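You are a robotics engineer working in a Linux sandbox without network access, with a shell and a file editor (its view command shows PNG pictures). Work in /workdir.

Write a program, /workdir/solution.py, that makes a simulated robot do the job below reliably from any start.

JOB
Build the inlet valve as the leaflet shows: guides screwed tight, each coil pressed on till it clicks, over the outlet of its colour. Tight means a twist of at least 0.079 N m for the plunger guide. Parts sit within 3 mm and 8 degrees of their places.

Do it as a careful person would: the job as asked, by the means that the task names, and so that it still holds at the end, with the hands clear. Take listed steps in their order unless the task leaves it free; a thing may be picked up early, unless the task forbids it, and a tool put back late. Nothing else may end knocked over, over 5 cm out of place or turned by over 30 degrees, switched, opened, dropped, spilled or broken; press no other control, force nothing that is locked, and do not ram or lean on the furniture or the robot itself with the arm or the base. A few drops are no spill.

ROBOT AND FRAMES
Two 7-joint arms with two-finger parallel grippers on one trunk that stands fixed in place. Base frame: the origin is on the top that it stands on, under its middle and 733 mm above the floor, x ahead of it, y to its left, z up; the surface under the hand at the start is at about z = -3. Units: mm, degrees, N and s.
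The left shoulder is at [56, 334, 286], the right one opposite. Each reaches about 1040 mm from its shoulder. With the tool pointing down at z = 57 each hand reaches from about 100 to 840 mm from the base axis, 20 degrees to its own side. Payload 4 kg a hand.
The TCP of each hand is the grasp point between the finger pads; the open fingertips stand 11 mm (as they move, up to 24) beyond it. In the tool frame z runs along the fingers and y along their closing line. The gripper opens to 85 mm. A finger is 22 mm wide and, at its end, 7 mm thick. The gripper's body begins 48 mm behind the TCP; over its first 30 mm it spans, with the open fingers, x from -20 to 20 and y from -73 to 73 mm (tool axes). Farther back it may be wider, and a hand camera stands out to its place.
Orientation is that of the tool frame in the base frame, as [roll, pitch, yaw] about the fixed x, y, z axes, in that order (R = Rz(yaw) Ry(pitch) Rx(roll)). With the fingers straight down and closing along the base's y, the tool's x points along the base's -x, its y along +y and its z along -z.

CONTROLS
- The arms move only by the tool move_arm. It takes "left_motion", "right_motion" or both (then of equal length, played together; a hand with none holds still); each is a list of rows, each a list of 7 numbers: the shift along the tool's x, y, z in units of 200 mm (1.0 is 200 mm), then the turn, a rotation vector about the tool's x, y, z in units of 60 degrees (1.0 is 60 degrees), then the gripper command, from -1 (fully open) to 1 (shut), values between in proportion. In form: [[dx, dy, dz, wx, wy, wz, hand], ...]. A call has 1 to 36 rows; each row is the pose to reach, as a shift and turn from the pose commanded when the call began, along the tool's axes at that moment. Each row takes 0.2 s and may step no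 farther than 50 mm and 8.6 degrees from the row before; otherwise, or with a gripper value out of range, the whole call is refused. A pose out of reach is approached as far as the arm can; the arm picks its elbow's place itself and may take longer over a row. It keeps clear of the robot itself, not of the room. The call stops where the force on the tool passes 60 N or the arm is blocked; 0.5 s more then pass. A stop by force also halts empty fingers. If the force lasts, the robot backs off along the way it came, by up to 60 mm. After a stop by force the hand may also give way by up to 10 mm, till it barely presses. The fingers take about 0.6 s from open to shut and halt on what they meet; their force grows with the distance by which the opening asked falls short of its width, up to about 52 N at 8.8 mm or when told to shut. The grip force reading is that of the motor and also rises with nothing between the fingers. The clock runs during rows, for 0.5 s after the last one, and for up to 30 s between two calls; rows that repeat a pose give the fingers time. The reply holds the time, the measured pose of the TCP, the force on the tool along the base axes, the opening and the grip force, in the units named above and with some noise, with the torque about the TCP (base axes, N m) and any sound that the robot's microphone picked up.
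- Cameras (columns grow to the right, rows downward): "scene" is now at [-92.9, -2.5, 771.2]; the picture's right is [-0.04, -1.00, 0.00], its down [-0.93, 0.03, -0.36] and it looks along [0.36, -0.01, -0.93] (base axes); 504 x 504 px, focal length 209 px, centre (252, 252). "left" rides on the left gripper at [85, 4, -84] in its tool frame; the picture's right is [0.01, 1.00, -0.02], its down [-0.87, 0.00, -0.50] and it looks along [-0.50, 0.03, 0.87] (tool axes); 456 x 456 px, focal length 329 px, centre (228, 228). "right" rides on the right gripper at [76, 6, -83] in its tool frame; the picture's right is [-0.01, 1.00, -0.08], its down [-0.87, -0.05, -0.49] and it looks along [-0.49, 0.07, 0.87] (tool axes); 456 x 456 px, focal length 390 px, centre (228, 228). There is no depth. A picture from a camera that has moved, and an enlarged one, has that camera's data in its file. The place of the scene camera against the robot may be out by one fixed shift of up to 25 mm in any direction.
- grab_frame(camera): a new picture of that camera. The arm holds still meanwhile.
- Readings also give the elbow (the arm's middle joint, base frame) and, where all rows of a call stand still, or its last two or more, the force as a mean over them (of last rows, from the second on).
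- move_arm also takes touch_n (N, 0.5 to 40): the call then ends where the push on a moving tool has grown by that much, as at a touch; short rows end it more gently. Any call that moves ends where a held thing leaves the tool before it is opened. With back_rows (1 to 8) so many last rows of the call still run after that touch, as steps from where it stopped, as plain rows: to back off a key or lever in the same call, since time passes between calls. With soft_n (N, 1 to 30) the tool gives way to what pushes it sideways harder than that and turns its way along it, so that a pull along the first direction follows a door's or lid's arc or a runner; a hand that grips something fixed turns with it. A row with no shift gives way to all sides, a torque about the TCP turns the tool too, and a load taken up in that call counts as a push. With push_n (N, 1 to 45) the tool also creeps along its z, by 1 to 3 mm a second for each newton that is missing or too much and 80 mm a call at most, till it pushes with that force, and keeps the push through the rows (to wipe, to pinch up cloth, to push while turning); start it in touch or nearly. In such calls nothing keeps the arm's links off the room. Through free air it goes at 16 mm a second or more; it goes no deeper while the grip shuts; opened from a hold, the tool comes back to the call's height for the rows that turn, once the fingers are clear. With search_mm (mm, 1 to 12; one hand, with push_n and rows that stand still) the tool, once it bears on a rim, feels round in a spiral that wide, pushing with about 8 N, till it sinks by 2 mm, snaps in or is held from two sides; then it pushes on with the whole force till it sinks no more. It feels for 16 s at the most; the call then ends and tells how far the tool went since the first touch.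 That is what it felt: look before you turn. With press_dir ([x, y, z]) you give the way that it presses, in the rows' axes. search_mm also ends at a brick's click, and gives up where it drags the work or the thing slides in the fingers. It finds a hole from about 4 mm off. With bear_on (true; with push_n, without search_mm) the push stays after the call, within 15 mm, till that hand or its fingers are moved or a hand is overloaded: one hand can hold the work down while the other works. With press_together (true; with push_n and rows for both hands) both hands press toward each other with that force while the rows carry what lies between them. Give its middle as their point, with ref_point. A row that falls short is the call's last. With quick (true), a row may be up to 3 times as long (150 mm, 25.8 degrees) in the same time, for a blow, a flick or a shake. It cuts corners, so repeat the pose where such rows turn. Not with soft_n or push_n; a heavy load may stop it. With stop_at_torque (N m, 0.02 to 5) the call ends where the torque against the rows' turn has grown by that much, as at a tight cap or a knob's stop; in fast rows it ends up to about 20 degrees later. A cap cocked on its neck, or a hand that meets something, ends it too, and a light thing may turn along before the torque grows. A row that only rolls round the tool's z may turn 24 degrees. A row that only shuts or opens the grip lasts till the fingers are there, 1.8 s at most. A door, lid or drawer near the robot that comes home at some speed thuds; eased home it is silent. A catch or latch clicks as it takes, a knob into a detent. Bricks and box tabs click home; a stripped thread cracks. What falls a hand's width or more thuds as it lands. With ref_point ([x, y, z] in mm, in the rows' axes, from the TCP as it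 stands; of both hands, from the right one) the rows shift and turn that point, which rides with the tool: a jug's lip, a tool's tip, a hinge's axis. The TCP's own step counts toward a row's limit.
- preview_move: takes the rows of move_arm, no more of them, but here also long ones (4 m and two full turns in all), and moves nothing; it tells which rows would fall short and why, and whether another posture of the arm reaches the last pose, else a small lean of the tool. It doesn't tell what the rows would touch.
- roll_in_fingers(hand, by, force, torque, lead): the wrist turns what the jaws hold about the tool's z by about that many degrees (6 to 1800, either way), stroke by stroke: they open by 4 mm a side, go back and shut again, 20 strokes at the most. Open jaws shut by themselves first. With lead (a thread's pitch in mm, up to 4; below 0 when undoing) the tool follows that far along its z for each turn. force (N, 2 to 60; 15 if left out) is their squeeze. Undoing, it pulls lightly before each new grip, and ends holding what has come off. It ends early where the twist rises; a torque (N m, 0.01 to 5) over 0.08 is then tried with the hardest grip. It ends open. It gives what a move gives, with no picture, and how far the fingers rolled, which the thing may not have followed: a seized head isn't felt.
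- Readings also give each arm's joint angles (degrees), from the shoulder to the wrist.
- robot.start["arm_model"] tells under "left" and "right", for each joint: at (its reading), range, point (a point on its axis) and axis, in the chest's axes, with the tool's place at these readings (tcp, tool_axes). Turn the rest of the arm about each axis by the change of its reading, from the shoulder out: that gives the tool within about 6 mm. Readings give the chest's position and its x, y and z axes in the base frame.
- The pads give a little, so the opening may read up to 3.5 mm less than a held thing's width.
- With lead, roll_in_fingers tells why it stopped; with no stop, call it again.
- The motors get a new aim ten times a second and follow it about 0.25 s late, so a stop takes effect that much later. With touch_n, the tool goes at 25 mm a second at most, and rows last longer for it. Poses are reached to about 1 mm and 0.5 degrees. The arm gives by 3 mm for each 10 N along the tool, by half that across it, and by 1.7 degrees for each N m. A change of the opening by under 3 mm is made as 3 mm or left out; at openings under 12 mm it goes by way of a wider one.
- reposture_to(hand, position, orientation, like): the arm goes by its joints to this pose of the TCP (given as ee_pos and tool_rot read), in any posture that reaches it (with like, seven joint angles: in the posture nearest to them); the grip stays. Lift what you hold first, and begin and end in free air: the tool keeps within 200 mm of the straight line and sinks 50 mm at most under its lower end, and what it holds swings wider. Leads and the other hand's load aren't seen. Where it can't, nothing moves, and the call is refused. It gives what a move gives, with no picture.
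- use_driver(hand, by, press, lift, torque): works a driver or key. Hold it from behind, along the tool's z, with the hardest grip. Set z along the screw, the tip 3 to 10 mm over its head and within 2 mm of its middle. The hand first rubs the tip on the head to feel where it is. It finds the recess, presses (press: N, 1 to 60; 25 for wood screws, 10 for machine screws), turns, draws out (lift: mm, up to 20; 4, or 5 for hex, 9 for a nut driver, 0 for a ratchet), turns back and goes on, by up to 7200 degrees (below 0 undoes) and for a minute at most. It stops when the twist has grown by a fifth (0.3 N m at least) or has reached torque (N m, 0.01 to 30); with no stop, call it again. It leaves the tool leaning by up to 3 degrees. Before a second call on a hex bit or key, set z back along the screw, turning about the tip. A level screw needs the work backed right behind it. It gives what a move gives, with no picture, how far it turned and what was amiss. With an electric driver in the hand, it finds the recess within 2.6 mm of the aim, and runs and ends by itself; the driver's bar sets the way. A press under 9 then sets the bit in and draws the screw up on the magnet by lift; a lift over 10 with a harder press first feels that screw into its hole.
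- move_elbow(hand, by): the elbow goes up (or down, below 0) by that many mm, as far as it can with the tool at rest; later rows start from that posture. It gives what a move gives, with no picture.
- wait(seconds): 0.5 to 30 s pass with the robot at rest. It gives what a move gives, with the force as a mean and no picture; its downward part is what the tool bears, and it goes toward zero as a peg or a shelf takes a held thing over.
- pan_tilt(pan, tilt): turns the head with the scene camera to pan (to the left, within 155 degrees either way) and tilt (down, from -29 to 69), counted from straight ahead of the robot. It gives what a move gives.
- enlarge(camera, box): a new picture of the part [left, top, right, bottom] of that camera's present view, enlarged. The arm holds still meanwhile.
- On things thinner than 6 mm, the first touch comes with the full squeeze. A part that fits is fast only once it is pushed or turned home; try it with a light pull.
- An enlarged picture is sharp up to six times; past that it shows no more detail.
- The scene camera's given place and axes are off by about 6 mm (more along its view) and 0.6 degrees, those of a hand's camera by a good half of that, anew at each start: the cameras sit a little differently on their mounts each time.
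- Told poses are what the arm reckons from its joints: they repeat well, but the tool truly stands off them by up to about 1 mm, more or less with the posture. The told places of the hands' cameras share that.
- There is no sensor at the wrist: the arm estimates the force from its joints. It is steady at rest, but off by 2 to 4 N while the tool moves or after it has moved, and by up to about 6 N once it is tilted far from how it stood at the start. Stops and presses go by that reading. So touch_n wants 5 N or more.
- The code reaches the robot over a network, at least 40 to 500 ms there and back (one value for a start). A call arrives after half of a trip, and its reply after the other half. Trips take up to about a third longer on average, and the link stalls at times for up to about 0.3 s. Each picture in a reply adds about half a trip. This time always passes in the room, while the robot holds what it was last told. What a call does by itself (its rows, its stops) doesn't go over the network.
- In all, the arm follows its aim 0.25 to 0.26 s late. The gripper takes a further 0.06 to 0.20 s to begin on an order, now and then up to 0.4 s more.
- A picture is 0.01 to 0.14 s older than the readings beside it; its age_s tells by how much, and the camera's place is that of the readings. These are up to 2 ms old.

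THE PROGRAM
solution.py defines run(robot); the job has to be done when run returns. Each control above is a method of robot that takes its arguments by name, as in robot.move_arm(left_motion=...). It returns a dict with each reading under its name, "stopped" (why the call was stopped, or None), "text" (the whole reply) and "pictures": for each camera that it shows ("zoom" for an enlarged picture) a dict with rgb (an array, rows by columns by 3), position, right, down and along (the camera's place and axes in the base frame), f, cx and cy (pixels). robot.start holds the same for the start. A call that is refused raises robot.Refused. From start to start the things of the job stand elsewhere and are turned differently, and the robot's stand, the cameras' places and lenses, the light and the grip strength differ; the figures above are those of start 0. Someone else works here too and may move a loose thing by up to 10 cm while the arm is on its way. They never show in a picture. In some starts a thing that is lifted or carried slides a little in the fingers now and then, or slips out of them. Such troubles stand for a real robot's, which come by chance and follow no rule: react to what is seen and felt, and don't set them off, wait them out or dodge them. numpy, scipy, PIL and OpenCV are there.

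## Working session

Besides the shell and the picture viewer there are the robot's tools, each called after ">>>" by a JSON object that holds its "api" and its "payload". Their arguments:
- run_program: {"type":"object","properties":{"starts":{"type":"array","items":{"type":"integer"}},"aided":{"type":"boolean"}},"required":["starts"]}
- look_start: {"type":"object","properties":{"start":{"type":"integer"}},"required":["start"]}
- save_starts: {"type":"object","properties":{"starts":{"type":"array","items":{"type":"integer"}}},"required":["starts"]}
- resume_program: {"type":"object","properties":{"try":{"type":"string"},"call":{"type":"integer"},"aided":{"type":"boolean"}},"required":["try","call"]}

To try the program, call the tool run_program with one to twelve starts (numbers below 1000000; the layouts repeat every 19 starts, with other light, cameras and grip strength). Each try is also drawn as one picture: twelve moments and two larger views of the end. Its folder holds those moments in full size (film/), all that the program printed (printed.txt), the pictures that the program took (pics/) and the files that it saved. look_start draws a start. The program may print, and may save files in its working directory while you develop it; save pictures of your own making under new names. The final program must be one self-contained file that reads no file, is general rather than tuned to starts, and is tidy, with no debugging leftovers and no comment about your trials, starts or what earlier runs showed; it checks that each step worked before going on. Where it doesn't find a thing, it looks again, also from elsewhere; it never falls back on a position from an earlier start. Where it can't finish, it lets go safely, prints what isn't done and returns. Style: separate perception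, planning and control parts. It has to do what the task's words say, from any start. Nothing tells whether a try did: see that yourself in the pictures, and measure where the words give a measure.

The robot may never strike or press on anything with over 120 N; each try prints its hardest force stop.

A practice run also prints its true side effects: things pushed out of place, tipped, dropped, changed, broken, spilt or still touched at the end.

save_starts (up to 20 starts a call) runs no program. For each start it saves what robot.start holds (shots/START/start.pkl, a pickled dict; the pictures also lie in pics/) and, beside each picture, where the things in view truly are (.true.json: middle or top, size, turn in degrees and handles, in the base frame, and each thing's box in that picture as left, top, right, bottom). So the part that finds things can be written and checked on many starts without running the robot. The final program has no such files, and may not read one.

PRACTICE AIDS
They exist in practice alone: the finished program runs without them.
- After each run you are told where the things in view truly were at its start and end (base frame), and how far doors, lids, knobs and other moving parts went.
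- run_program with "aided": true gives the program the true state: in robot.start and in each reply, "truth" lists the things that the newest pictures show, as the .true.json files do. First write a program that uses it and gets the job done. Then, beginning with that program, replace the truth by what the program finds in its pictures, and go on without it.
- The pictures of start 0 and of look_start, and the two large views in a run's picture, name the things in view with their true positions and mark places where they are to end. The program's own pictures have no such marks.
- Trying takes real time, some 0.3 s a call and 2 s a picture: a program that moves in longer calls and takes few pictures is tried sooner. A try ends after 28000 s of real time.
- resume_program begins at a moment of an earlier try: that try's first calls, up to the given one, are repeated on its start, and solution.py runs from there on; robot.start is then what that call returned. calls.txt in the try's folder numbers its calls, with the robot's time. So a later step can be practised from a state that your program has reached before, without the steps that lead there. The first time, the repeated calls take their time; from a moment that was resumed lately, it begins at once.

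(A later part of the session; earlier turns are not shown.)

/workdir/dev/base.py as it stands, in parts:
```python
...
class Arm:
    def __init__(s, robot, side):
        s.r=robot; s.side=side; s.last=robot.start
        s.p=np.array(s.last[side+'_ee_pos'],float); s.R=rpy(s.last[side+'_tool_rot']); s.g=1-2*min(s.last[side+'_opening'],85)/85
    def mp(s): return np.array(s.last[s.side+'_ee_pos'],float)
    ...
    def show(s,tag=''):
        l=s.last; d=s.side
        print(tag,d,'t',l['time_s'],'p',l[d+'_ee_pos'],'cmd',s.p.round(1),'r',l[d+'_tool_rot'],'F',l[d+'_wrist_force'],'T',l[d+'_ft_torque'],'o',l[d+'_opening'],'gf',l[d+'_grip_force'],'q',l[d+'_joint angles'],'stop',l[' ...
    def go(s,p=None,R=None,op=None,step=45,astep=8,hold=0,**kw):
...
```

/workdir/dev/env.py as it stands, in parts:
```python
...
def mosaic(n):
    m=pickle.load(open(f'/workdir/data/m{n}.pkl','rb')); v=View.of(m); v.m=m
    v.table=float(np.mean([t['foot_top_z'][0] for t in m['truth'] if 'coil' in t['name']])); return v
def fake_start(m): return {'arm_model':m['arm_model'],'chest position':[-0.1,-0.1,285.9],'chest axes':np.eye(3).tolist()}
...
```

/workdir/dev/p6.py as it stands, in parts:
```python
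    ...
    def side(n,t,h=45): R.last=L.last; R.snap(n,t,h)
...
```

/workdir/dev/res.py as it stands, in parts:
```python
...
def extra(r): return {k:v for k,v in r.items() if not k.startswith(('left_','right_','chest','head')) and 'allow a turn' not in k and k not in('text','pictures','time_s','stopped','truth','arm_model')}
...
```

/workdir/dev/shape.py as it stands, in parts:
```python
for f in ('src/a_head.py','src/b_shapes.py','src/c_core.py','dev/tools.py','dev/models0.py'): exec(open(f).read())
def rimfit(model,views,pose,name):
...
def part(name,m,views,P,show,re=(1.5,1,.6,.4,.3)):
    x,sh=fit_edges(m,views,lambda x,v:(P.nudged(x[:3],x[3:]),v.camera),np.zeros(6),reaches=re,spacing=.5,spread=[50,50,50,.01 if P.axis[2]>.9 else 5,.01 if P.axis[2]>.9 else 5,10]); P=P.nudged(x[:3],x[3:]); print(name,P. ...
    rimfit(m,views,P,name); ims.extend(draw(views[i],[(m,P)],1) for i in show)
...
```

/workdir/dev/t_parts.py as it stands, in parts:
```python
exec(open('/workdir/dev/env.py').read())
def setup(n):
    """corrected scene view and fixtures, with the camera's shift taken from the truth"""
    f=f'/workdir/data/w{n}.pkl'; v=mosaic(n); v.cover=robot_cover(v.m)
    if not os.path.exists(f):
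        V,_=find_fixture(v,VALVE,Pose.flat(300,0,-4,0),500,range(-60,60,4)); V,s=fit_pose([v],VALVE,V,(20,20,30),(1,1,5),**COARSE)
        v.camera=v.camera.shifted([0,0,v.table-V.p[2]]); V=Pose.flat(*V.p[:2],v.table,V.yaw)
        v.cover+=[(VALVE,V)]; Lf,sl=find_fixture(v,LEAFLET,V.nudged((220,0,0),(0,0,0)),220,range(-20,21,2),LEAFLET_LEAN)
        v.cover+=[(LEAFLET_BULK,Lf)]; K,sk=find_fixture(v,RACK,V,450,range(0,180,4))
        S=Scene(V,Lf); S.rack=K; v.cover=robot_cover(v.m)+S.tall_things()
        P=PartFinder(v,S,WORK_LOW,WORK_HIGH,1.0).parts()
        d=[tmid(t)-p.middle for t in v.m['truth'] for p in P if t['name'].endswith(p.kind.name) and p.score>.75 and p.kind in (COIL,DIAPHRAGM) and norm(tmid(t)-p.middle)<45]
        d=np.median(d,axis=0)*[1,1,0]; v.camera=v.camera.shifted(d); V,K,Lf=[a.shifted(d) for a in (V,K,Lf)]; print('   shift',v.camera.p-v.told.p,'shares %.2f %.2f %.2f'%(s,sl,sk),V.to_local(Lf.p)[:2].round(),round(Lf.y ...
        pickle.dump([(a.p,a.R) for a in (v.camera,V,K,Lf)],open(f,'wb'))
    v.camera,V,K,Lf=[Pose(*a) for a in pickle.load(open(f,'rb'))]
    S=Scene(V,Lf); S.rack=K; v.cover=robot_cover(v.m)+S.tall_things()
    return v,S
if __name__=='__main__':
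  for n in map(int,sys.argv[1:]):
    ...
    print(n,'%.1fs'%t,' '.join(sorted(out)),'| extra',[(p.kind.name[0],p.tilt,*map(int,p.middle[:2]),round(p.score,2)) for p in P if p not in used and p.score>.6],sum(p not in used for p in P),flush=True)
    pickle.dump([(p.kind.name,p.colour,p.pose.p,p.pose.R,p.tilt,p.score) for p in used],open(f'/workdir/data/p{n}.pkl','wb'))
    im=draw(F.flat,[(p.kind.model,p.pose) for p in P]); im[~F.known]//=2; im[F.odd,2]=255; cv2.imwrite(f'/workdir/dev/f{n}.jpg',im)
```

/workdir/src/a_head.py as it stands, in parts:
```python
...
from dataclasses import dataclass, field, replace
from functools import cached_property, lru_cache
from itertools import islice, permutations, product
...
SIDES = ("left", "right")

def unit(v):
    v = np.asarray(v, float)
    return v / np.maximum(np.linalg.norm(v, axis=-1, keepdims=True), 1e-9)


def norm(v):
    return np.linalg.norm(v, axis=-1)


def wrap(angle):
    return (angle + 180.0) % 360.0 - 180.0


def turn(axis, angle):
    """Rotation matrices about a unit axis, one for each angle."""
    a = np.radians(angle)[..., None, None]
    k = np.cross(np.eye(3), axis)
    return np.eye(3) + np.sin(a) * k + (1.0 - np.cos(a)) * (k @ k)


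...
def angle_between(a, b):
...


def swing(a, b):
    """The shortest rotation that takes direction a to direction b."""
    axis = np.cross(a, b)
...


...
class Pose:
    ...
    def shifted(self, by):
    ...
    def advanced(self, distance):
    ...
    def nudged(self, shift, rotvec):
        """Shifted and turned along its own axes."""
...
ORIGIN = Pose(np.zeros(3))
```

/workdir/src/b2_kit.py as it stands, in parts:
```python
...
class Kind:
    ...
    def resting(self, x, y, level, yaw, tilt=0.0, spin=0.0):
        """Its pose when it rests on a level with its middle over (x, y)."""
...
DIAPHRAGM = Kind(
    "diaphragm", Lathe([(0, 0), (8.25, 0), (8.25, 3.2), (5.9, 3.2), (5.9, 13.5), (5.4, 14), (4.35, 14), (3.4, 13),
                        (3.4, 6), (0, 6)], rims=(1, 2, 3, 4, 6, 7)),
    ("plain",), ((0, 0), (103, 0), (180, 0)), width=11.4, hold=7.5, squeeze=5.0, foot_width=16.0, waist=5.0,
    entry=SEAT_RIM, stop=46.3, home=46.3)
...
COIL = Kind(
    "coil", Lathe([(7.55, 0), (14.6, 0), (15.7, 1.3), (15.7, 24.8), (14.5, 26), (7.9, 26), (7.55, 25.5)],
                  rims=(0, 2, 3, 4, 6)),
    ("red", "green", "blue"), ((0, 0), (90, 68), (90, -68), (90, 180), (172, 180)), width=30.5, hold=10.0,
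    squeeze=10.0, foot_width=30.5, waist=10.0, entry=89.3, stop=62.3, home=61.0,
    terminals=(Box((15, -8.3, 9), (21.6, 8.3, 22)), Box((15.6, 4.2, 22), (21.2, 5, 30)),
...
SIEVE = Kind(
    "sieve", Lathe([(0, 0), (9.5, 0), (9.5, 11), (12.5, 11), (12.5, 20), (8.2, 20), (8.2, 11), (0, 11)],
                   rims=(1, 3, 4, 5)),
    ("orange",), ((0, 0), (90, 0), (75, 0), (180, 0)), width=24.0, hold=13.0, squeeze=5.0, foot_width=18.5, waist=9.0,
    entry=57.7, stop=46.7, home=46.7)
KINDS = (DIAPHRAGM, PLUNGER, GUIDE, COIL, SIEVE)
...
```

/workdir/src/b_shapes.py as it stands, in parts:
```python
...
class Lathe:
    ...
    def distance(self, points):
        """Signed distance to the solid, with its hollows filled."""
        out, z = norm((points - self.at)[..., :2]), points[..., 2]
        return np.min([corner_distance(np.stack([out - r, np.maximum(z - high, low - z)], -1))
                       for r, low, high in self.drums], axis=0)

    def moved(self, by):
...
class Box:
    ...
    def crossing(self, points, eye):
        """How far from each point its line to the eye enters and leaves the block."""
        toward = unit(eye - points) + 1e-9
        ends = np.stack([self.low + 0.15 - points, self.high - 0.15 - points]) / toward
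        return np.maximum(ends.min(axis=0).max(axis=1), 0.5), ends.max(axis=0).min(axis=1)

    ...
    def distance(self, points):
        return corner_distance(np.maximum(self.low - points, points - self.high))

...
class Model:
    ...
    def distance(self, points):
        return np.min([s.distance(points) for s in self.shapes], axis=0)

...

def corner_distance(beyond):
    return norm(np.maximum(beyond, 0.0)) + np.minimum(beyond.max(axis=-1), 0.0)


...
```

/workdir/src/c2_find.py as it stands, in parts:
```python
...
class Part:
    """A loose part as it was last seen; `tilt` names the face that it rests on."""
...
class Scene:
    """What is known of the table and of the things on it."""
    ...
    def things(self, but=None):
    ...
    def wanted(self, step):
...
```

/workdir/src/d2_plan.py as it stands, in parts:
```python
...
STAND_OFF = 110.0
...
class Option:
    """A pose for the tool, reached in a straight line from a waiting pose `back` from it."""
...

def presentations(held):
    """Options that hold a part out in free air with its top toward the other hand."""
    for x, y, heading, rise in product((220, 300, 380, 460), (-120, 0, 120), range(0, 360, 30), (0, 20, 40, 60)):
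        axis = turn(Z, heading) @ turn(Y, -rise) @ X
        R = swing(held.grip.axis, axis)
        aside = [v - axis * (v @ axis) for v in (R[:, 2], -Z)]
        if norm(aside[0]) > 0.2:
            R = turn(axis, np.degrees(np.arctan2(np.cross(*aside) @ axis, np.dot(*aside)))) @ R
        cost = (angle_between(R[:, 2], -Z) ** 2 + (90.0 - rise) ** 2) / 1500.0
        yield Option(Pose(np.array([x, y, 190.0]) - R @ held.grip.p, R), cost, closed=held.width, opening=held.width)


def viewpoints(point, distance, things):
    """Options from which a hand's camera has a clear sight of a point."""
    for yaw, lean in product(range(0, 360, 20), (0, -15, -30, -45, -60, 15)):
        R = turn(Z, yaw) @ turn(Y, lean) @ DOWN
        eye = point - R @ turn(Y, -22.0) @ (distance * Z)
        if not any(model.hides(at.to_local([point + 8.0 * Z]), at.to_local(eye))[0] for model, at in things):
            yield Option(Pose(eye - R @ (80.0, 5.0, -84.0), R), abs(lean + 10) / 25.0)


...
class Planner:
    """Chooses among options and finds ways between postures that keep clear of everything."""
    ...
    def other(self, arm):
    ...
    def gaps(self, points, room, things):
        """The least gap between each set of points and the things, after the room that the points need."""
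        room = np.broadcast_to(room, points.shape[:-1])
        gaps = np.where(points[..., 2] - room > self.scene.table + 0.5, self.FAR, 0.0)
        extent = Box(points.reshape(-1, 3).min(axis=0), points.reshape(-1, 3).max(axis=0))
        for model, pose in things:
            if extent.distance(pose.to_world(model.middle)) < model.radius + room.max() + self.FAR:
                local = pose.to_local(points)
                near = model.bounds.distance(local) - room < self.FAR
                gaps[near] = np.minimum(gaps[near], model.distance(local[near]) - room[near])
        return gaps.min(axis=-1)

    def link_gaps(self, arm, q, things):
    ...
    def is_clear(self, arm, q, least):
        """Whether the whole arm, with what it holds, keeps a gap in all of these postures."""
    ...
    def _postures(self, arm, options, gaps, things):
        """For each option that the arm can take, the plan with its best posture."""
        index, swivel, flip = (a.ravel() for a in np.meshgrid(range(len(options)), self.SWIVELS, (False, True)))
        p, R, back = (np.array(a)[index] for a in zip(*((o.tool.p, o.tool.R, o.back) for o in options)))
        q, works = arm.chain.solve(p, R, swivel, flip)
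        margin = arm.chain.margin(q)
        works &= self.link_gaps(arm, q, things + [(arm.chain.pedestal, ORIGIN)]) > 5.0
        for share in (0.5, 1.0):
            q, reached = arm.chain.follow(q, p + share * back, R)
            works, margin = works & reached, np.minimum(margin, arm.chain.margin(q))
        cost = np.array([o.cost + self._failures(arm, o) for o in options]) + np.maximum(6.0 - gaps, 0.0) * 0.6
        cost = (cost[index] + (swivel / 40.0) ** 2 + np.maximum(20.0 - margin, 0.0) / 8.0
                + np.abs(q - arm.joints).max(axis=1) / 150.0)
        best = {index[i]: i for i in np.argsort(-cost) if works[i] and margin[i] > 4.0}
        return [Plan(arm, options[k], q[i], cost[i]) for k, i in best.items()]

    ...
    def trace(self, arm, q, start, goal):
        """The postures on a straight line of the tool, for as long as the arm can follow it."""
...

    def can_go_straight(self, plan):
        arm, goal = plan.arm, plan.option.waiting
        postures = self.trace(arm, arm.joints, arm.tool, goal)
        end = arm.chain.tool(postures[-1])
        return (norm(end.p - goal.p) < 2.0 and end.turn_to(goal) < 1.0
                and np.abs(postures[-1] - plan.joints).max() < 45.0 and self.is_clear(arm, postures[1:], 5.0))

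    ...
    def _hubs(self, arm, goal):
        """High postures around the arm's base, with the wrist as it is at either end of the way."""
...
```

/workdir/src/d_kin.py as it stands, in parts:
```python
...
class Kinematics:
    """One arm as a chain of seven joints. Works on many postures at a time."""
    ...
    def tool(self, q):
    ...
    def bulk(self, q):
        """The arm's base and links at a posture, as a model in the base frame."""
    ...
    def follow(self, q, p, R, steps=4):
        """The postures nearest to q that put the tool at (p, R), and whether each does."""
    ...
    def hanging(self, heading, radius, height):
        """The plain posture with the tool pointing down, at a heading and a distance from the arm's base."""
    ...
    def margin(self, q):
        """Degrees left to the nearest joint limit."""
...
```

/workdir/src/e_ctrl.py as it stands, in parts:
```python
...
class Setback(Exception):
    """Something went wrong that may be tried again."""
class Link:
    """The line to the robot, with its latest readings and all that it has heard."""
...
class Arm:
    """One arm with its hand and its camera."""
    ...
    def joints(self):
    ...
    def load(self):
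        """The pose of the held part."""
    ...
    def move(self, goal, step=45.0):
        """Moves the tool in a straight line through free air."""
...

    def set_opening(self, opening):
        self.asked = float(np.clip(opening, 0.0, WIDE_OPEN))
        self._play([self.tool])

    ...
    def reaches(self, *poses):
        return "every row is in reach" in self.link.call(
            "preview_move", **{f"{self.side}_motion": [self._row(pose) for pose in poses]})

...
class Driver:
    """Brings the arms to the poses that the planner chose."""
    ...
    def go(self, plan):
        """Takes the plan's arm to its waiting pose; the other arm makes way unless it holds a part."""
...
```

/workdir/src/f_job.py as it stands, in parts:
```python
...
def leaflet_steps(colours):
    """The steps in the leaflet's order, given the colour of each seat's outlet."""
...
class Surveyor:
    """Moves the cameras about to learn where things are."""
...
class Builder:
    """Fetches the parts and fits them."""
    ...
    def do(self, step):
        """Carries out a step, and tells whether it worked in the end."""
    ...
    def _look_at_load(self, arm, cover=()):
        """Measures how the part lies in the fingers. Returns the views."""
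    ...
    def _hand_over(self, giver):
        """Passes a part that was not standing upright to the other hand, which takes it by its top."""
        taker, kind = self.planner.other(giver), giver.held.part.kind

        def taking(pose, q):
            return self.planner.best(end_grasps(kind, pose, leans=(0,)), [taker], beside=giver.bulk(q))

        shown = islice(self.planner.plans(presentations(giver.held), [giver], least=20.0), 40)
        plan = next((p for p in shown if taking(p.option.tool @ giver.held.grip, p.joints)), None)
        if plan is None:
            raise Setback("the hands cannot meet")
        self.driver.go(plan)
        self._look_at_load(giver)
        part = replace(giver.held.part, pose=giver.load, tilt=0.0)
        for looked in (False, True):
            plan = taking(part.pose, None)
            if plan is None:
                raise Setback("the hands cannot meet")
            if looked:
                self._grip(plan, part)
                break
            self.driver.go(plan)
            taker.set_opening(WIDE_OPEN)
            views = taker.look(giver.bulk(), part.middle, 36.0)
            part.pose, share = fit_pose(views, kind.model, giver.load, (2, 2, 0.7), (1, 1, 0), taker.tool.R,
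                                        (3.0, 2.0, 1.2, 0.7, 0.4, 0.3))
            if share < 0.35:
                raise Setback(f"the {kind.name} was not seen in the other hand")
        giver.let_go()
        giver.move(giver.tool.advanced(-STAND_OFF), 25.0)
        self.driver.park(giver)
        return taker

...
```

```bash
cd /workdir && cat > dev/t_plan.py <<'E'
exec(open('/workdir/dev/env.py').read())
class Mock:
    class Refused(Exception): pass
    def __init__(s,m):
        s.start=fake_start(m); s.K={x:Kinematics(s.start,x) for x in SIDES}; s.q={}; s.o={x:85. for x in SIDES}; s.t=0; s.rep=0; s.grip={}
        for x in SIDES: s.q[x]=s.K[x].hanging(105*np.sign(s.K[x].base[1]),290,400)
        s.start.update(s.read())
    def read(s,stopped=None):
        r={'stopped':stopped}
        for x in SIDES:
            T=s.K[x].tool(s.q[x]); r.update({x+'_ee_pos':T.p,x+'_tool_rot':Rotation.from_matrix(T.R).as_euler('xyz',degrees=True),x+'_joint angles':s.q[x],x+'_opening':s.o[x]})
        return r
    def move_arm(s,left_motion=None,right_motion=None,**k):
        x='left' if left_motion else 'right'; rows=left_motion or right_motion; T=s.K[x].tool(s.q[x]); s.t+=.5+.2*len(rows)
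        for r in rows:
            P=T.nudged(np.array(r[:3])*200,np.array(r[3:6])*60); q,ok=s.K[x].follow(s.q[x][None],P.p,P.R)
            if not ok[0] or s.K[x].margin(q)[0]<0: print('      LIMIT',x,q.round()); break
            s.q[x]=q[0]
        s.o[x]=max((1-r[6])*42.5,s.grip.get(x,0)); return s.read()
    def preview_move(s,**k): return {'every row is in reach':1}
    def reposture_to(s,hand,like,**k): s.t+=1+np.abs(s.q[hand]-like).max()/20; s.rep+=1; s.q[hand]=np.array(like); return s.read()
def sim(n,verbose=False):
    m=pickle.load(open(f'/workdir/data/m{n}.pkl','rb')); _,V,K,Lf=[Pose(*a) for a in pickle.load(open(f'/workdir/data/w{n}.pkl','rb'))]
    S=Scene(V,Lf); S.rack=K; kinds={k.name:k for k in KINDS}
    S.loose=[Part(kinds[k],c,Pose(p,R),t,s) for k,c,p,R,t,s in pickle.load(open(f'/workdir/data/p{n}.pkl','rb')) if t<135]
    lv=V.p[2]; extra={95:(COIL,'green',None),96:(SIEVE,'orange',(205,-465,0)),98:(COIL,'red',(-97,-36,40)),108:(DIAPHRAGM,'plain',(125,-469,0))}.get(n)
    if extra and extra[2]: S.loose.append(Part(extra[0],extra[1],extra[0].resting(*extra[2][:2],lv,extra[2][2]),0,1))
    g=Surveyor.GRID+lv*Z; S.bare=g[(norm(g-V.p)<350)&(g[:,0]>100)]
    R=Mock(m); link=Link(R); arms=[Arm(link,x) for x in SIDES]
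    sv=Surveyor.__new__(Surveyor); sv.link,sv.arms,sv.scene=link,arms,S; sv.planner=Planner(S,arms); sv.driver=Driver(sv.planner); B=Builder(sv)
    out=[]; t0=time.time()
    sv.search=lambda step:None
    B._look_closely=lambda arm,step,e:e
    B._look_at_load=lambda arm,cover=():None
    B._look_at_valve=lambda arm:S.valve
    B._press_home=lambda arm:None; B._is_seated=lambda a,s:True; B._tighten=lambda step:[a.move(a.tool.shifted(80*Z)) for a in arms if not a.is_parked]
    Arm.look=lambda *a,**k:[]
    globals()['fit_pose']=lambda v,m,p,*a,**k:(p,1)
    def take(self,part,width): R.grip[self.side]=width; TAKE(self,part,width)
    def let_go(self): R.grip[self.side]=0; LET(self)
    Arm.take,Arm.let_go=take,let_go
    grip=B._grip
    def g2(plan,part):
        o=plan.option; out.append('%s%s%.1f/%.1f%s'%(part.kind.name[0],plan.arm.side[0].upper(),o.cost,plan.cost,'t%d'%round(angle_between(o.tool.axis,-Z)) if angle_between(o.tool.axis,-Z)>14 else '')); grip(plan,part)
    B._grip=g2; pd=B._put_down
    B._put_down=lambda arm:(out.append('DOWN'),pd(arm))
    B.TRIES=2
    for step in leaflet_steps(('red','blue','green')):
        if not S.wanted(step): continue
        if not B.do(step): out.append('FAIL')
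    print(n,'cpu %.0f robot %.0f rep %d'%(time.time()-t0,R.t,R.rep),' '.join(out),flush=True)
TAKE,LET=Arm.take,Arm.let_go
if __name__=='__main__':
    for n in sys.argv[1:]: sim(int(n))
E
export OMP_NUM_THREADS=1 OPENBLAS_NUM_THREADS=1; timeout 500 python3 -m cProfile -o /tmp/prof dev/t_plan.py 95 2>&1 | tail -20; python3 -c "
import pstats; pstats.Stats('/tmp/prof').sort_stats('cumtime').print_stats(22)" | tail -26 | cut -c1-150
```

```text
guide over the red outlet: there is no free way for the left arm
guide over the red outlet: there is no free way for the left arm
sieve in the inlet: there is no free way for the left arm
sieve in the inlet: there is no free way for the left arm
95 cpu 41 robot 362 rep 14 dR0.0/0.1 dR0.0/1.0 dR0.0/0.2 pR0.0/0.2 pR0.0/0.2 pR0.0/0.2 gL0.6/0.7 gR0.0/0.5t50 DOWN gL0.6/0.7 DOWN DOWN FAIL gR0.6/0.8 gL0.0/0.6t50 gL0.0/0.6 cL0.0/0.1 cL0.0/0.1 FAIL

   ncalls  tottime  percall  cumtime  percall filename:lineno(function)
    546/1    0.005    0.000   41.317   41.317 {built-in method builtins.exec}
        1    0.000    0.000   41.317   41.317 dev/t_plan.py:1(<module>)
        1    0.000    0.000   40.904   40.904 dev/t_plan.py:22(sim)
       12    0.001    0.000   40.882    3.407 /workdir/src/f_job.py:171(do)
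       14    0.001    0.000   36.721    2.623 /workdir/src/f_job.py:196(_fetch)
  577/566    0.002    0.000   35.812    0.063 {built-in method builtins.next}
     7406    0.813    0.000   28.031    0.004 /workdir/src/d2_plan.py:114(gaps)
      132    0.009    0.000   26.475    0.201 /workdir/src/d2_plan.py:145(plans)
       63    0.021    0.000   25.766    0.409 /workdir/src/d2_plan.py:160(best)
     4276    0.179    0.000   19.782    0.005 /workdir/src/d2_plan.py:163(_hand_gap)
        3    0.000    0.000   19.100    6.367 /workdir/src/f_job.py:278(_hand_over)
   236175    3.099    0.000   18.301    0.000 /workdir/src/b_shapes.py:85(distance)
   344289    1.384    0.000   17.422    0.000 /workdir/src/b_shapes.py:155(corner_distance)
  1110036   17.123    0.000   17.123    0.000 {method 'reduce' of 'numpy.ufunc' objects}
       14    0.000    0.000   16.259    1.161 /workdir/src/f_job.py:207(_pick)
       14    0.000    0.000   14.119    1.008 /workdir/src/f_job.py:282(taking)
        6    0.000    0.000   13.791    2.298 /workdir/src/f_job.py:286(<genexpr>)
    36243    0.093    0.000   11.873    0.000 /workdir/src/b_shapes.py:141(distance)
       46    0.000    0.000   11.804    0.257 /workdir/src/e_ctrl.py:178(go)
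   456637    0.132    0.000   11.391    0.000 {method 'max' of 'numpy.ndarray' objects}
       12    0.000    0.000   10.819    0.902 /workdir/src/e_ctrl.py:197(_swing)
```

```bash
cd /workdir && python3 - <<'E'
def sub(path, old, new, count=1):
    s=open(path).read(); assert old in s, (path, old); open(path,'w').write(s.replace(old,new,count))
p='src/b_shapes.py'
sub(p,'''def corner_distance(beyond):
    return norm(np.maximum(beyond, 0.0)) + np.minimum(beyond.max(axis=-1), 0.0)
''','''def corner_distance(*beyond):
    """Signed distance to a convex corner, from the distances beyond each of its faces."""
    return np.sqrt(sum(np.maximum(d, 0.0) ** 2 for d in beyond)) + np.minimum(reduce(np.maximum, beyond), 0.0)
''')
sub(p,'''        return np.min([corner_distance(np.stack([out - r, np.maximum(z - high, low - z)], -1))
                       for r, low, high in self.drums], axis=0)
''','''        return reduce(np.minimum, (corner_distance(out - r, np.maximum(z - high, low - z)) for r, low, high in self.drums))
''')
sub(p,"        return corner_distance(np.maximum(self.low - points, points - self.high))","        return corner_distance(*(np.maximum(self.low[i] - points[..., i], points[..., i] - self.high[i]) for i in range(3)))")
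sub(p,"        return np.min([s.distance(points) for s in self.shapes], axis=0)","        return reduce(np.minimum, (s.distance(points) for s in self.shapes))")
sub(p,"        return np.maximum(ends.min(axis=0).max(axis=1), 0.5), ends.max(axis=0).min(axis=1)","        return reduce(np.maximum, np.minimum(*ends).T, 0.5), reduce(np.minimum, np.maximum(*ends).T)")
sub(p,"        ends = np.stack([self.low + 0.15 - points, self.high - 0.15 - points]) / toward","        ends = (self.low + 0.15 - points) / toward, (self.high - 0.15 - points) / toward")
p='src/a_head.py'
sub(p,"cached_property, lru_cache","cached_property, lru_cache, reduce")
sub(p,"    return np.linalg.norm(v, axis=-1)\n","    return np.sqrt(np.einsum(\"...i,...i\", v, v))\n")
s=open(p).read()
a=s.index("def unit(v):"); b=s.index("def norm(v):"); c=s.index("def wrap(")
s=s[:a]+s[b:c]+"def unit(v):\n    return np.asarray(v, float) / np.maximum(norm(v), 1e-9)[..., None]\n\n\n"+s[c:]
open(p,'w').write(s)
sub('src/d2_plan.py',"                gaps[near] = np.minimum(gaps[near], model.distance(local[near]) - room[near])","                if near.any():\n                    gaps[near] = np.minimum(gaps[near], model.distance(local[near]) - room[near])")
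E
cat > /tmp/t.py <<'E'
exec(open('/workdir/dev/t_plan.py').read().split("if __name__")[0])
rt=Planner.route
def r2(self,arm,goal):
    r=rt(self,arm,goal)
    if r is None:
        print('start',arm.joints.round(),arm.tool.p,'goal',goal.round(),arm.chain.tool(goal).p,'other',self.other(arm).tool.p,self.other(arm).joints.round())
        print([[self.is_clear(arm,q[None],l) for l in (3,12,20)] for q in (arm.joints,goal)],len(list(self._hubs(arm,goal))))
        for th in self.scene.things()+self.other(arm).bulk()+[(arm.chain.pedestal,ORIGIN)]:
            g=self.link_gaps(arm,np.array([arm.joints,goal]),[th])
            if g.min()<20: print('  link',len(th[0].shapes),th[1].p,g)
        sys.exit()
    return r
Planner.route=r2
sim(95)
E
python3 /tmp/t.py
```

```text
start [  80.   10.  -27.  115.   53.   59. -107.] [155.08 -82.52 290.23] goal [-105.   -3.    0.   93.    0.   91. -107.] [-15.23 610.01 400.  ] other [ 253.49 -139.33  222.44] [-23.  38. -50. 109. -12.  74. -21.]
[[np.False_, np.False_, np.False_], [np.True_, np.True_, np.True_]] 26
  link 4 [0. 0. 0.] [-2.45 40.  ]
```

```bash
cd /workdir && python3 - <<'E'
def sub(path, old, new, count=1):
    s=open(path).read(); assert old in s, (path, old); open(path,'w').write(s.replace(old,new,count))
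p='src/d2_plan.py'
s=open(p).read()
a=s.index("def presentations("); b=s.index("def viewpoints(")
s=s[:a]+'''def presentations(held, side):
    """Options that hold a part out in free air with its top toward the other hand, on the `side` (sign of y)."""
    for x, y, heading, rise in product((260, 330, 400, 470), (-90, 0, 90), (0, 30, -30, 60, -60), (0, 20, 40, 60)):
        axis = turn(Z, 90.0 * side + heading) @ turn(Y, -rise) @ X
        R = swing(held.grip.axis, axis)
        aside = [v - axis * (v @ axis) for v in (R[:, 2], -Z)]
        if norm(aside[0]) > 0.2:
            R = turn(axis, np.degrees(np.arctan2(np.cross(*aside) @ axis, np.dot(*aside)))) @ R
        cost = (angle_between(R[:, 2], -Z) ** 2 + (90.0 - rise) ** 2 + heading ** 2) / 1000.0 + np.hypot(x - 380, y) / 100.0
        yield Option(Pose(np.array([x, y, 170.0]) - R @ held.grip.p, R), cost, -70.0 * R[:, 2], held.width, held.width + 8.0)


'''+s[b:]
open(p,'w').write(s)
sub(p,'''        margin = arm.chain.margin(q)
        works &= self.link_gaps(arm, q, things + [(arm.chain.pedestal, ORIGIN)]) > 5.0
        for share in (0.5, 1.0):
            q, reached = arm.chain.follow(q, p + share * back, R)
            works, margin = works & reached, np.minimum(margin, arm.chain.margin(q))
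''','''        margin, room = np.inf, np.inf
        for share in (0.0, 0.5, 1.0):
            q, reached = arm.chain.follow(q, p + share * back, R)
            works, margin = works & reached, np.minimum(margin, arm.chain.margin(q))
            room = np.minimum(room, self.link_gaps(arm, q, things + [(arm.chain.pedestal, ORIGIN)]))
''')
sub(p,'''        cost = (cost[index] + (swivel / 40.0) ** 2 + np.maximum(20.0 - margin, 0.0) / 8.0
                + np.abs(q - arm.joints).max(axis=1) / 150.0)
        best = {index[i]: i for i in np.argsort(-cost) if works[i] and margin[i] > 4.0}
''','''        cost = (cost[index] + (swivel / 40.0) ** 2 + np.maximum(20.0 - margin, 0.0) / 8.0 + (self.FAR - room) / 15.0
                + np.abs(q - arm.joints).max(axis=1) / 150.0)
        best = {index[i]: i for i in np.argsort(-cost) if works[i] and margin[i] > 4.0 and room[i] > 8.0}
''')
p='src/f_job.py'
sub(p,"presentations(giver.held), [giver], least=20.0), 40)","presentations(giver.held, np.sign(taker.chain.base[1])), [giver], least=20.0), 30)")
sub(p,'''        plan = next((p for p in shown if taking(p.option.tool @ giver.held.grip, p.joints)), None)
        if plan is None:
            raise Setback("the hands cannot meet")
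        self.driver.go(plan)
        self._look_at_load(giver)
''','''        showing = next((p for p in shown if taking(p.option.tool @ giver.held.grip, self.planner.arrival(p))), None)
        if showing is None:
            raise Setback("the hands cannot meet")
        self.driver.go(showing)
        giver.move(showing.option.tool)
        self._look_at_load(giver)
''')
sub(p,"giver.move(giver.tool.advanced(-STAND_OFF), 25.0)","giver.move(showing.option.waiting, 25.0)")
sub('src/d2_plan.py','''    def can_go_straight(self''','''    def arrival(self, plan):
        return self.trace(plan.arm, plan.joints, plan.option.waiting, plan.option.tool)[-1]

    def can_go_straight(self''')
E
export OMP_NUM_THREADS=1 OPENBLAS_NUM_THREADS=1; (timeout 560 python3 dev/t_plan.py 95 96 97 98 99 100 101 102 103 > /tmp/a.txt 2>&1 & timeout 560 python3 dev/t_plan.py 104 105 106 107 108 109 110 111 112 113 > /tmp/b.txt 2>&1; wait); cat /tmp/a.txt /tmp/b.txt | cut -c1-330
```

```text
sieve in the inlet: there is no free way for the left arm
sieve in the inlet: there is no free way for the left arm
95 cpu 12 robot 409 rep 31 dR0.0/0.1 dR0.0/1.0 dR0.0/0.2 pR0.0/0.2 pR0.0/0.2 pR0.0/0.2 gL0.6/0.7 gR0.0/0.0t50 gR0.6/0.8 gL0.0/0.0t50 gL0.6/0.7 gR0.0/0.0t50 cL0.0/0.0 cL0.0/0.1 FAIL
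guide over the green outlet: no guide could be gripped
guide over the green outlet: no guide could be gripped
sieve in the inlet: there is no free way for the left arm
96 cpu 37 robot 445 rep 24 dR0.0/0.0 dR0.0/0.1 dR0.0/0.1 pR0.0/0.1 pR0.0/0.0 pR0.0/0.0 gR0.9/1.0 gL0.0/0.0t50 gL2.8/5.2t19 gR0.0/0.0t50 FAIL cR0.0/0.6 cL0.0/0.0 cL0.0/0.2 sR2.1/3.9t15 DOWN sR0.0/0.2
coil over the blue outlet: there is no free way for the left arm
97 cpu 20 robot 494 rep 33 dL0.0/0.0 dL0.0/0.6 dL12.2/14.5t45 DOWN dL0.0/0.2 pR0.0/0.0 pR0.0/0.0 pR0.0/0.0 gR1.8/2.5t16 gL0.0/0.0t50 gL0.8/1.0t16 gR0.0/0.0t50 gR0.6/0.7 gL0.0/0.0t50 cL2.1/2.2t15 cL0.0/0.4 cL0.0/0.1 sL0.0/0.1
diaphragm over the red outlet: there is no free way for the right arm
diaphragm over the red outlet: there is no free way for the right arm
diaphragm over the blue outlet: there is no free way for the right arm
diaphragm over the blue outlet: there is no free way for the right arm
diaphragm over the green outlet: there is no free way for the right arm
diaphragm over the green outlet: there is no free way for the right arm
guide over the red outlet: there is no free way for the right arm
guide over the red outlet: there is no free way for the right arm
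guide over the blue outlet: there is no free way for the right arm
guide over the blue outlet: there is no free way for the right arm
guide over the green outlet: there is no free way for the right arm
guide over the green outlet: there is no free way for the right arm
coil over the red outlet: there is no free way for the right arm
coil over the red outlet: there is no free way for the right arm
98 cpu 26 robot 359 rep 20 FAIL FAIL FAIL pL0.0/0.0 pL0.0/0.0 pL0.0/0.1 gL0.6/0.8 DOWN gL0.6/0.8 DOWN FAIL gL0.6/0.8 DOWN gL0.6/0.8 DOWN FAIL gL0.6/0.8 DOWN gL0.6/0.9 DOWN FAIL FAIL cL3.6/4.3t15 cL0.0/0.5 sL0.0/0.2
99 cpu 13 robot 514 rep 37 dR0.0/0.0 dL0.0/0.0 dR2.1/2.1t15 DOWN dR0.0/0.0 pR0.0/0.0 pR0.0/0.0 pR0.0/0.1 gR0.9/1.0 gL0.0/0.0t50 gL0.8/0.9t16 gR0.0/0.0t50 gR0.9/1.0 gL0.0/0.0t50 cL1.5/1.5 cL0.0/0.2 cL0.0/0.1 sR0.0/0.0
100 cpu 11 robot 505 rep 40 dR0.0/0.0 dR0.0/0.1 dL0.0/0.0 pL0.0/0.1 pL0.0/0.0 pL0.0/0.2 gL0.8/0.9t16 gR0.0/0.0t50 gR0.6/0.8 gL0.0/0.0t50 gR0.6/0.7 gL0.0/0.0t50 cL0.0/0.2 cR0.0/0.0 cR0.0/0.0 sL0.0/0.0
plunger over the blue outlet: there is no free way for the right arm
coil over the red outlet: there is no free way for the left arm
101 cpu 22 robot 624 rep 54 dR2.1/2.5t15 DOWN dR0.0/0.5 dL0.0/0.0 dL1.3/3.9 pR0.0/0.0 pR2.1/3.3t15 pR8.6/10.5t29 DOWN pR0.0/0.1 gR2.8/2.9t19 gL0.0/1.9t70 gR0.6/0.7 gL0.0/1.6t50 gR1.4/4.1 gL0.0/1.9t70 cL1.5/1.5 cR0.0/0.0 cL0.0/0.0 sL0.0/0.0
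102 cpu 11 robot 457 rep 36 dR0.0/0.0 dR0.0/0.0 dR0.0/0.0 pR0.0/0.1 pR0.0/0.1 gR0.6/0.9 gL0.0/0.0t50 gL0.6/0.7 gR0.0/0.0t50 gR0.6/0.8 gL0.0/0.0t50 cL0.0/0.1 cR0.0/0.4 cL0.0/0.0 sL0.0/0.0
103 cpu 11 robot 450 rep 26 dL0.0/0.0 dL0.0/0.0 dL0.0/0.0 pL0.0/0.4 pL0.0/0.4 pL0.0/0.2 gL0.6/0.8 gR0.0/0.0t50 gR0.6/0.8 gL0.0/0.0t50 gL0.9/0.9 gR0.0/0.0t50 cR0.0/0.0 cL2.1/2.1t15 cL1.5/3.9 sL0.0/0.1
104 cpu 14 robot 487 rep 30 dR0.0/0.0 dL0.0/0.0 dL8.6/10.3t30 DOWN dL0.0/0.1 pR0.0/0.0 pR0.0/0.0 pR0.0/0.0 gR2.9/5.1t24 gL0.0/0.0t50 gL0.6/0.7 gR0.0/0.0t50 gR2.4/5.0 gL0.0/0.0t50 cL0.0/0.2 cL2.2/4.0 cL0.7/2.1 sL0.0/0.1
105 cpu 11 robot 457 rep 37 dR0.0/0.0 dR0.0/0.1 dR0.0/0.1 pR0.0/0.0 pR0.0/0.0 gL0.6/0.7 gR0.0/0.0t50 gR1.3/3.5 gL0.0/0.0t50 gR0.6/0.7 gL0.0/0.0t50 cL0.0/0.2 cL0.0/0.5 cL0.0/0.5 sL1.3/2.0
sieve in the inlet: there is no free way for the left arm
sieve in the inlet: there is no free way for the left arm
106 cpu 14 robot 435 rep 33 dL0.0/0.0 dL0.0/0.6 dR1.3/3.9 pR0.0/0.1 pR0.0/0.1 gR1.4/2.2 gL0.0/0.0t50 gL0.8/1.1t16 gR0.0/0.0t50 gR0.6/0.7 gL0.0/0.0t50 cL2.1/2.4t15 cL0.0/0.7 cL0.0/0.1 FAIL
107 cpu 13 robot 571 rep 57 dL0.0/0.0 dR0.0/0.0 dR0.0/0.1 pL1.3/3.8 pR0.0/0.0 pR0.0/0.0 gR0.9/1.0 gL0.0/0.0t50 gR2.4/5.0 gL0.0/0.0t50 gL1.4/1.6 gR0.0/0.0t50 cL0.0/0.0 cL3.6/6.7t15 cL0.0/0.5 sR0.0/0.0
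108 cpu 19 robot 594 rep 47 dL0.0/0.0 dL0.0/0.0 dL8.6/8.6t30 DOWN dL0.0/0.6 pR0.0/0.0 pR0.0/0.0 pR0.0/0.0 gR0.9/1.0 gL0.0/0.0t50 gL0.8/1.1t16 gR0.0/0.0t50 gR0.9/0.9 gL0.0/0.0t50 cL0.0/0.1 cL0.0/0.0 cR2.1/2.5t15 DOWN cR0.8/0.8 sR2.1/2.4t15 DOWN sR0.0/0.1
109 cpu 13 robot 495 rep 35 dL0.0/0.0 dR2.1/2.1t15 DOWN dR0.0/0.0 dR1.3/3.6 pR0.0/0.2 pR0.0/0.2 pR0.0/0.2 gR0.6/0.8 gL0.0/0.0t50 gL0.8/1.7t16 gR0.0/0.0t50 gR1.4/1.4 gL0.0/0.0t50 cL0.0/0.0 cL0.0/0.2 cR2.1/3.5t15 sR0.0/0.1
110 cpu 10 robot 429 rep 32 dL0.0/0.0 dL1.3/3.0 pR0.0/0.0 pR0.0/0.0 pR0.0/0.0 gR0.6/0.8 gL0.0/0.0t50 gL0.6/0.7 gR0.0/0.0t50 gR0.6/0.9 gL0.0/0.0t50 cL0.0/0.1 cL0.0/0.1 cL0.0/0.2 sL0.0/0.0
111 cpu 12 robot 461 rep 28 dL0.0/0.6 dL0.0/0.1 dR1.3/2.8 pR0.0/0.1 pR0.0/0.1 pR0.0/0.0 gR2.9/4.0t24 gL0.0/0.0t50 gL0.6/0.7 gR0.0/0.0t50 gR0.6/0.7 gL0.0/0.0t50 cL0.0/0.2 cL0.8/0.8 cL2.1/2.6t15 sL0.0/0.0
      LIMIT left [[ 73.  77.   0.   0. -14. 110. -62.]]
coil over the red outlet: the left hand fell short: out of reach
      LIMIT left [[ 73.  75.   0.   4. -14. 109. -62.]]
Traceback (most recent call last):
  File "/workdir/dev/t_plan.py", line 54, in <module>
    for n in sys.argv[1:]: sim(int(n))
                           ~~~^^^^^^^^
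  File "/workdir/dev/t_plan.py", line 50, in sim
    if not B.do(step): out.append('FAIL')
           ~~~~^^^^^^
  File "/workdir/src/f_job.py", line 176, in do
    self._insert(self._fetch(step), step)
                 ~~~~~~~~~~~^^^^^^
  File "/workdir/src/f_job.py", line 199, in _fetch
    arm = self._pick(step)
  File "/workdir/src/f_job.py", line 212, in _pick
    part, plan = self._choose(step)
                 ~~~~~~~~~~~~^^^^^^
  File "/workdir/src/f_job.py", line 235, in _choose
    plan = self.planner.best(viewpoints(parts[0].middle, 230.0, blocking), self.arms, least=10.0)
                                        ~~~~~^^^
IndexError: list index out of range
```

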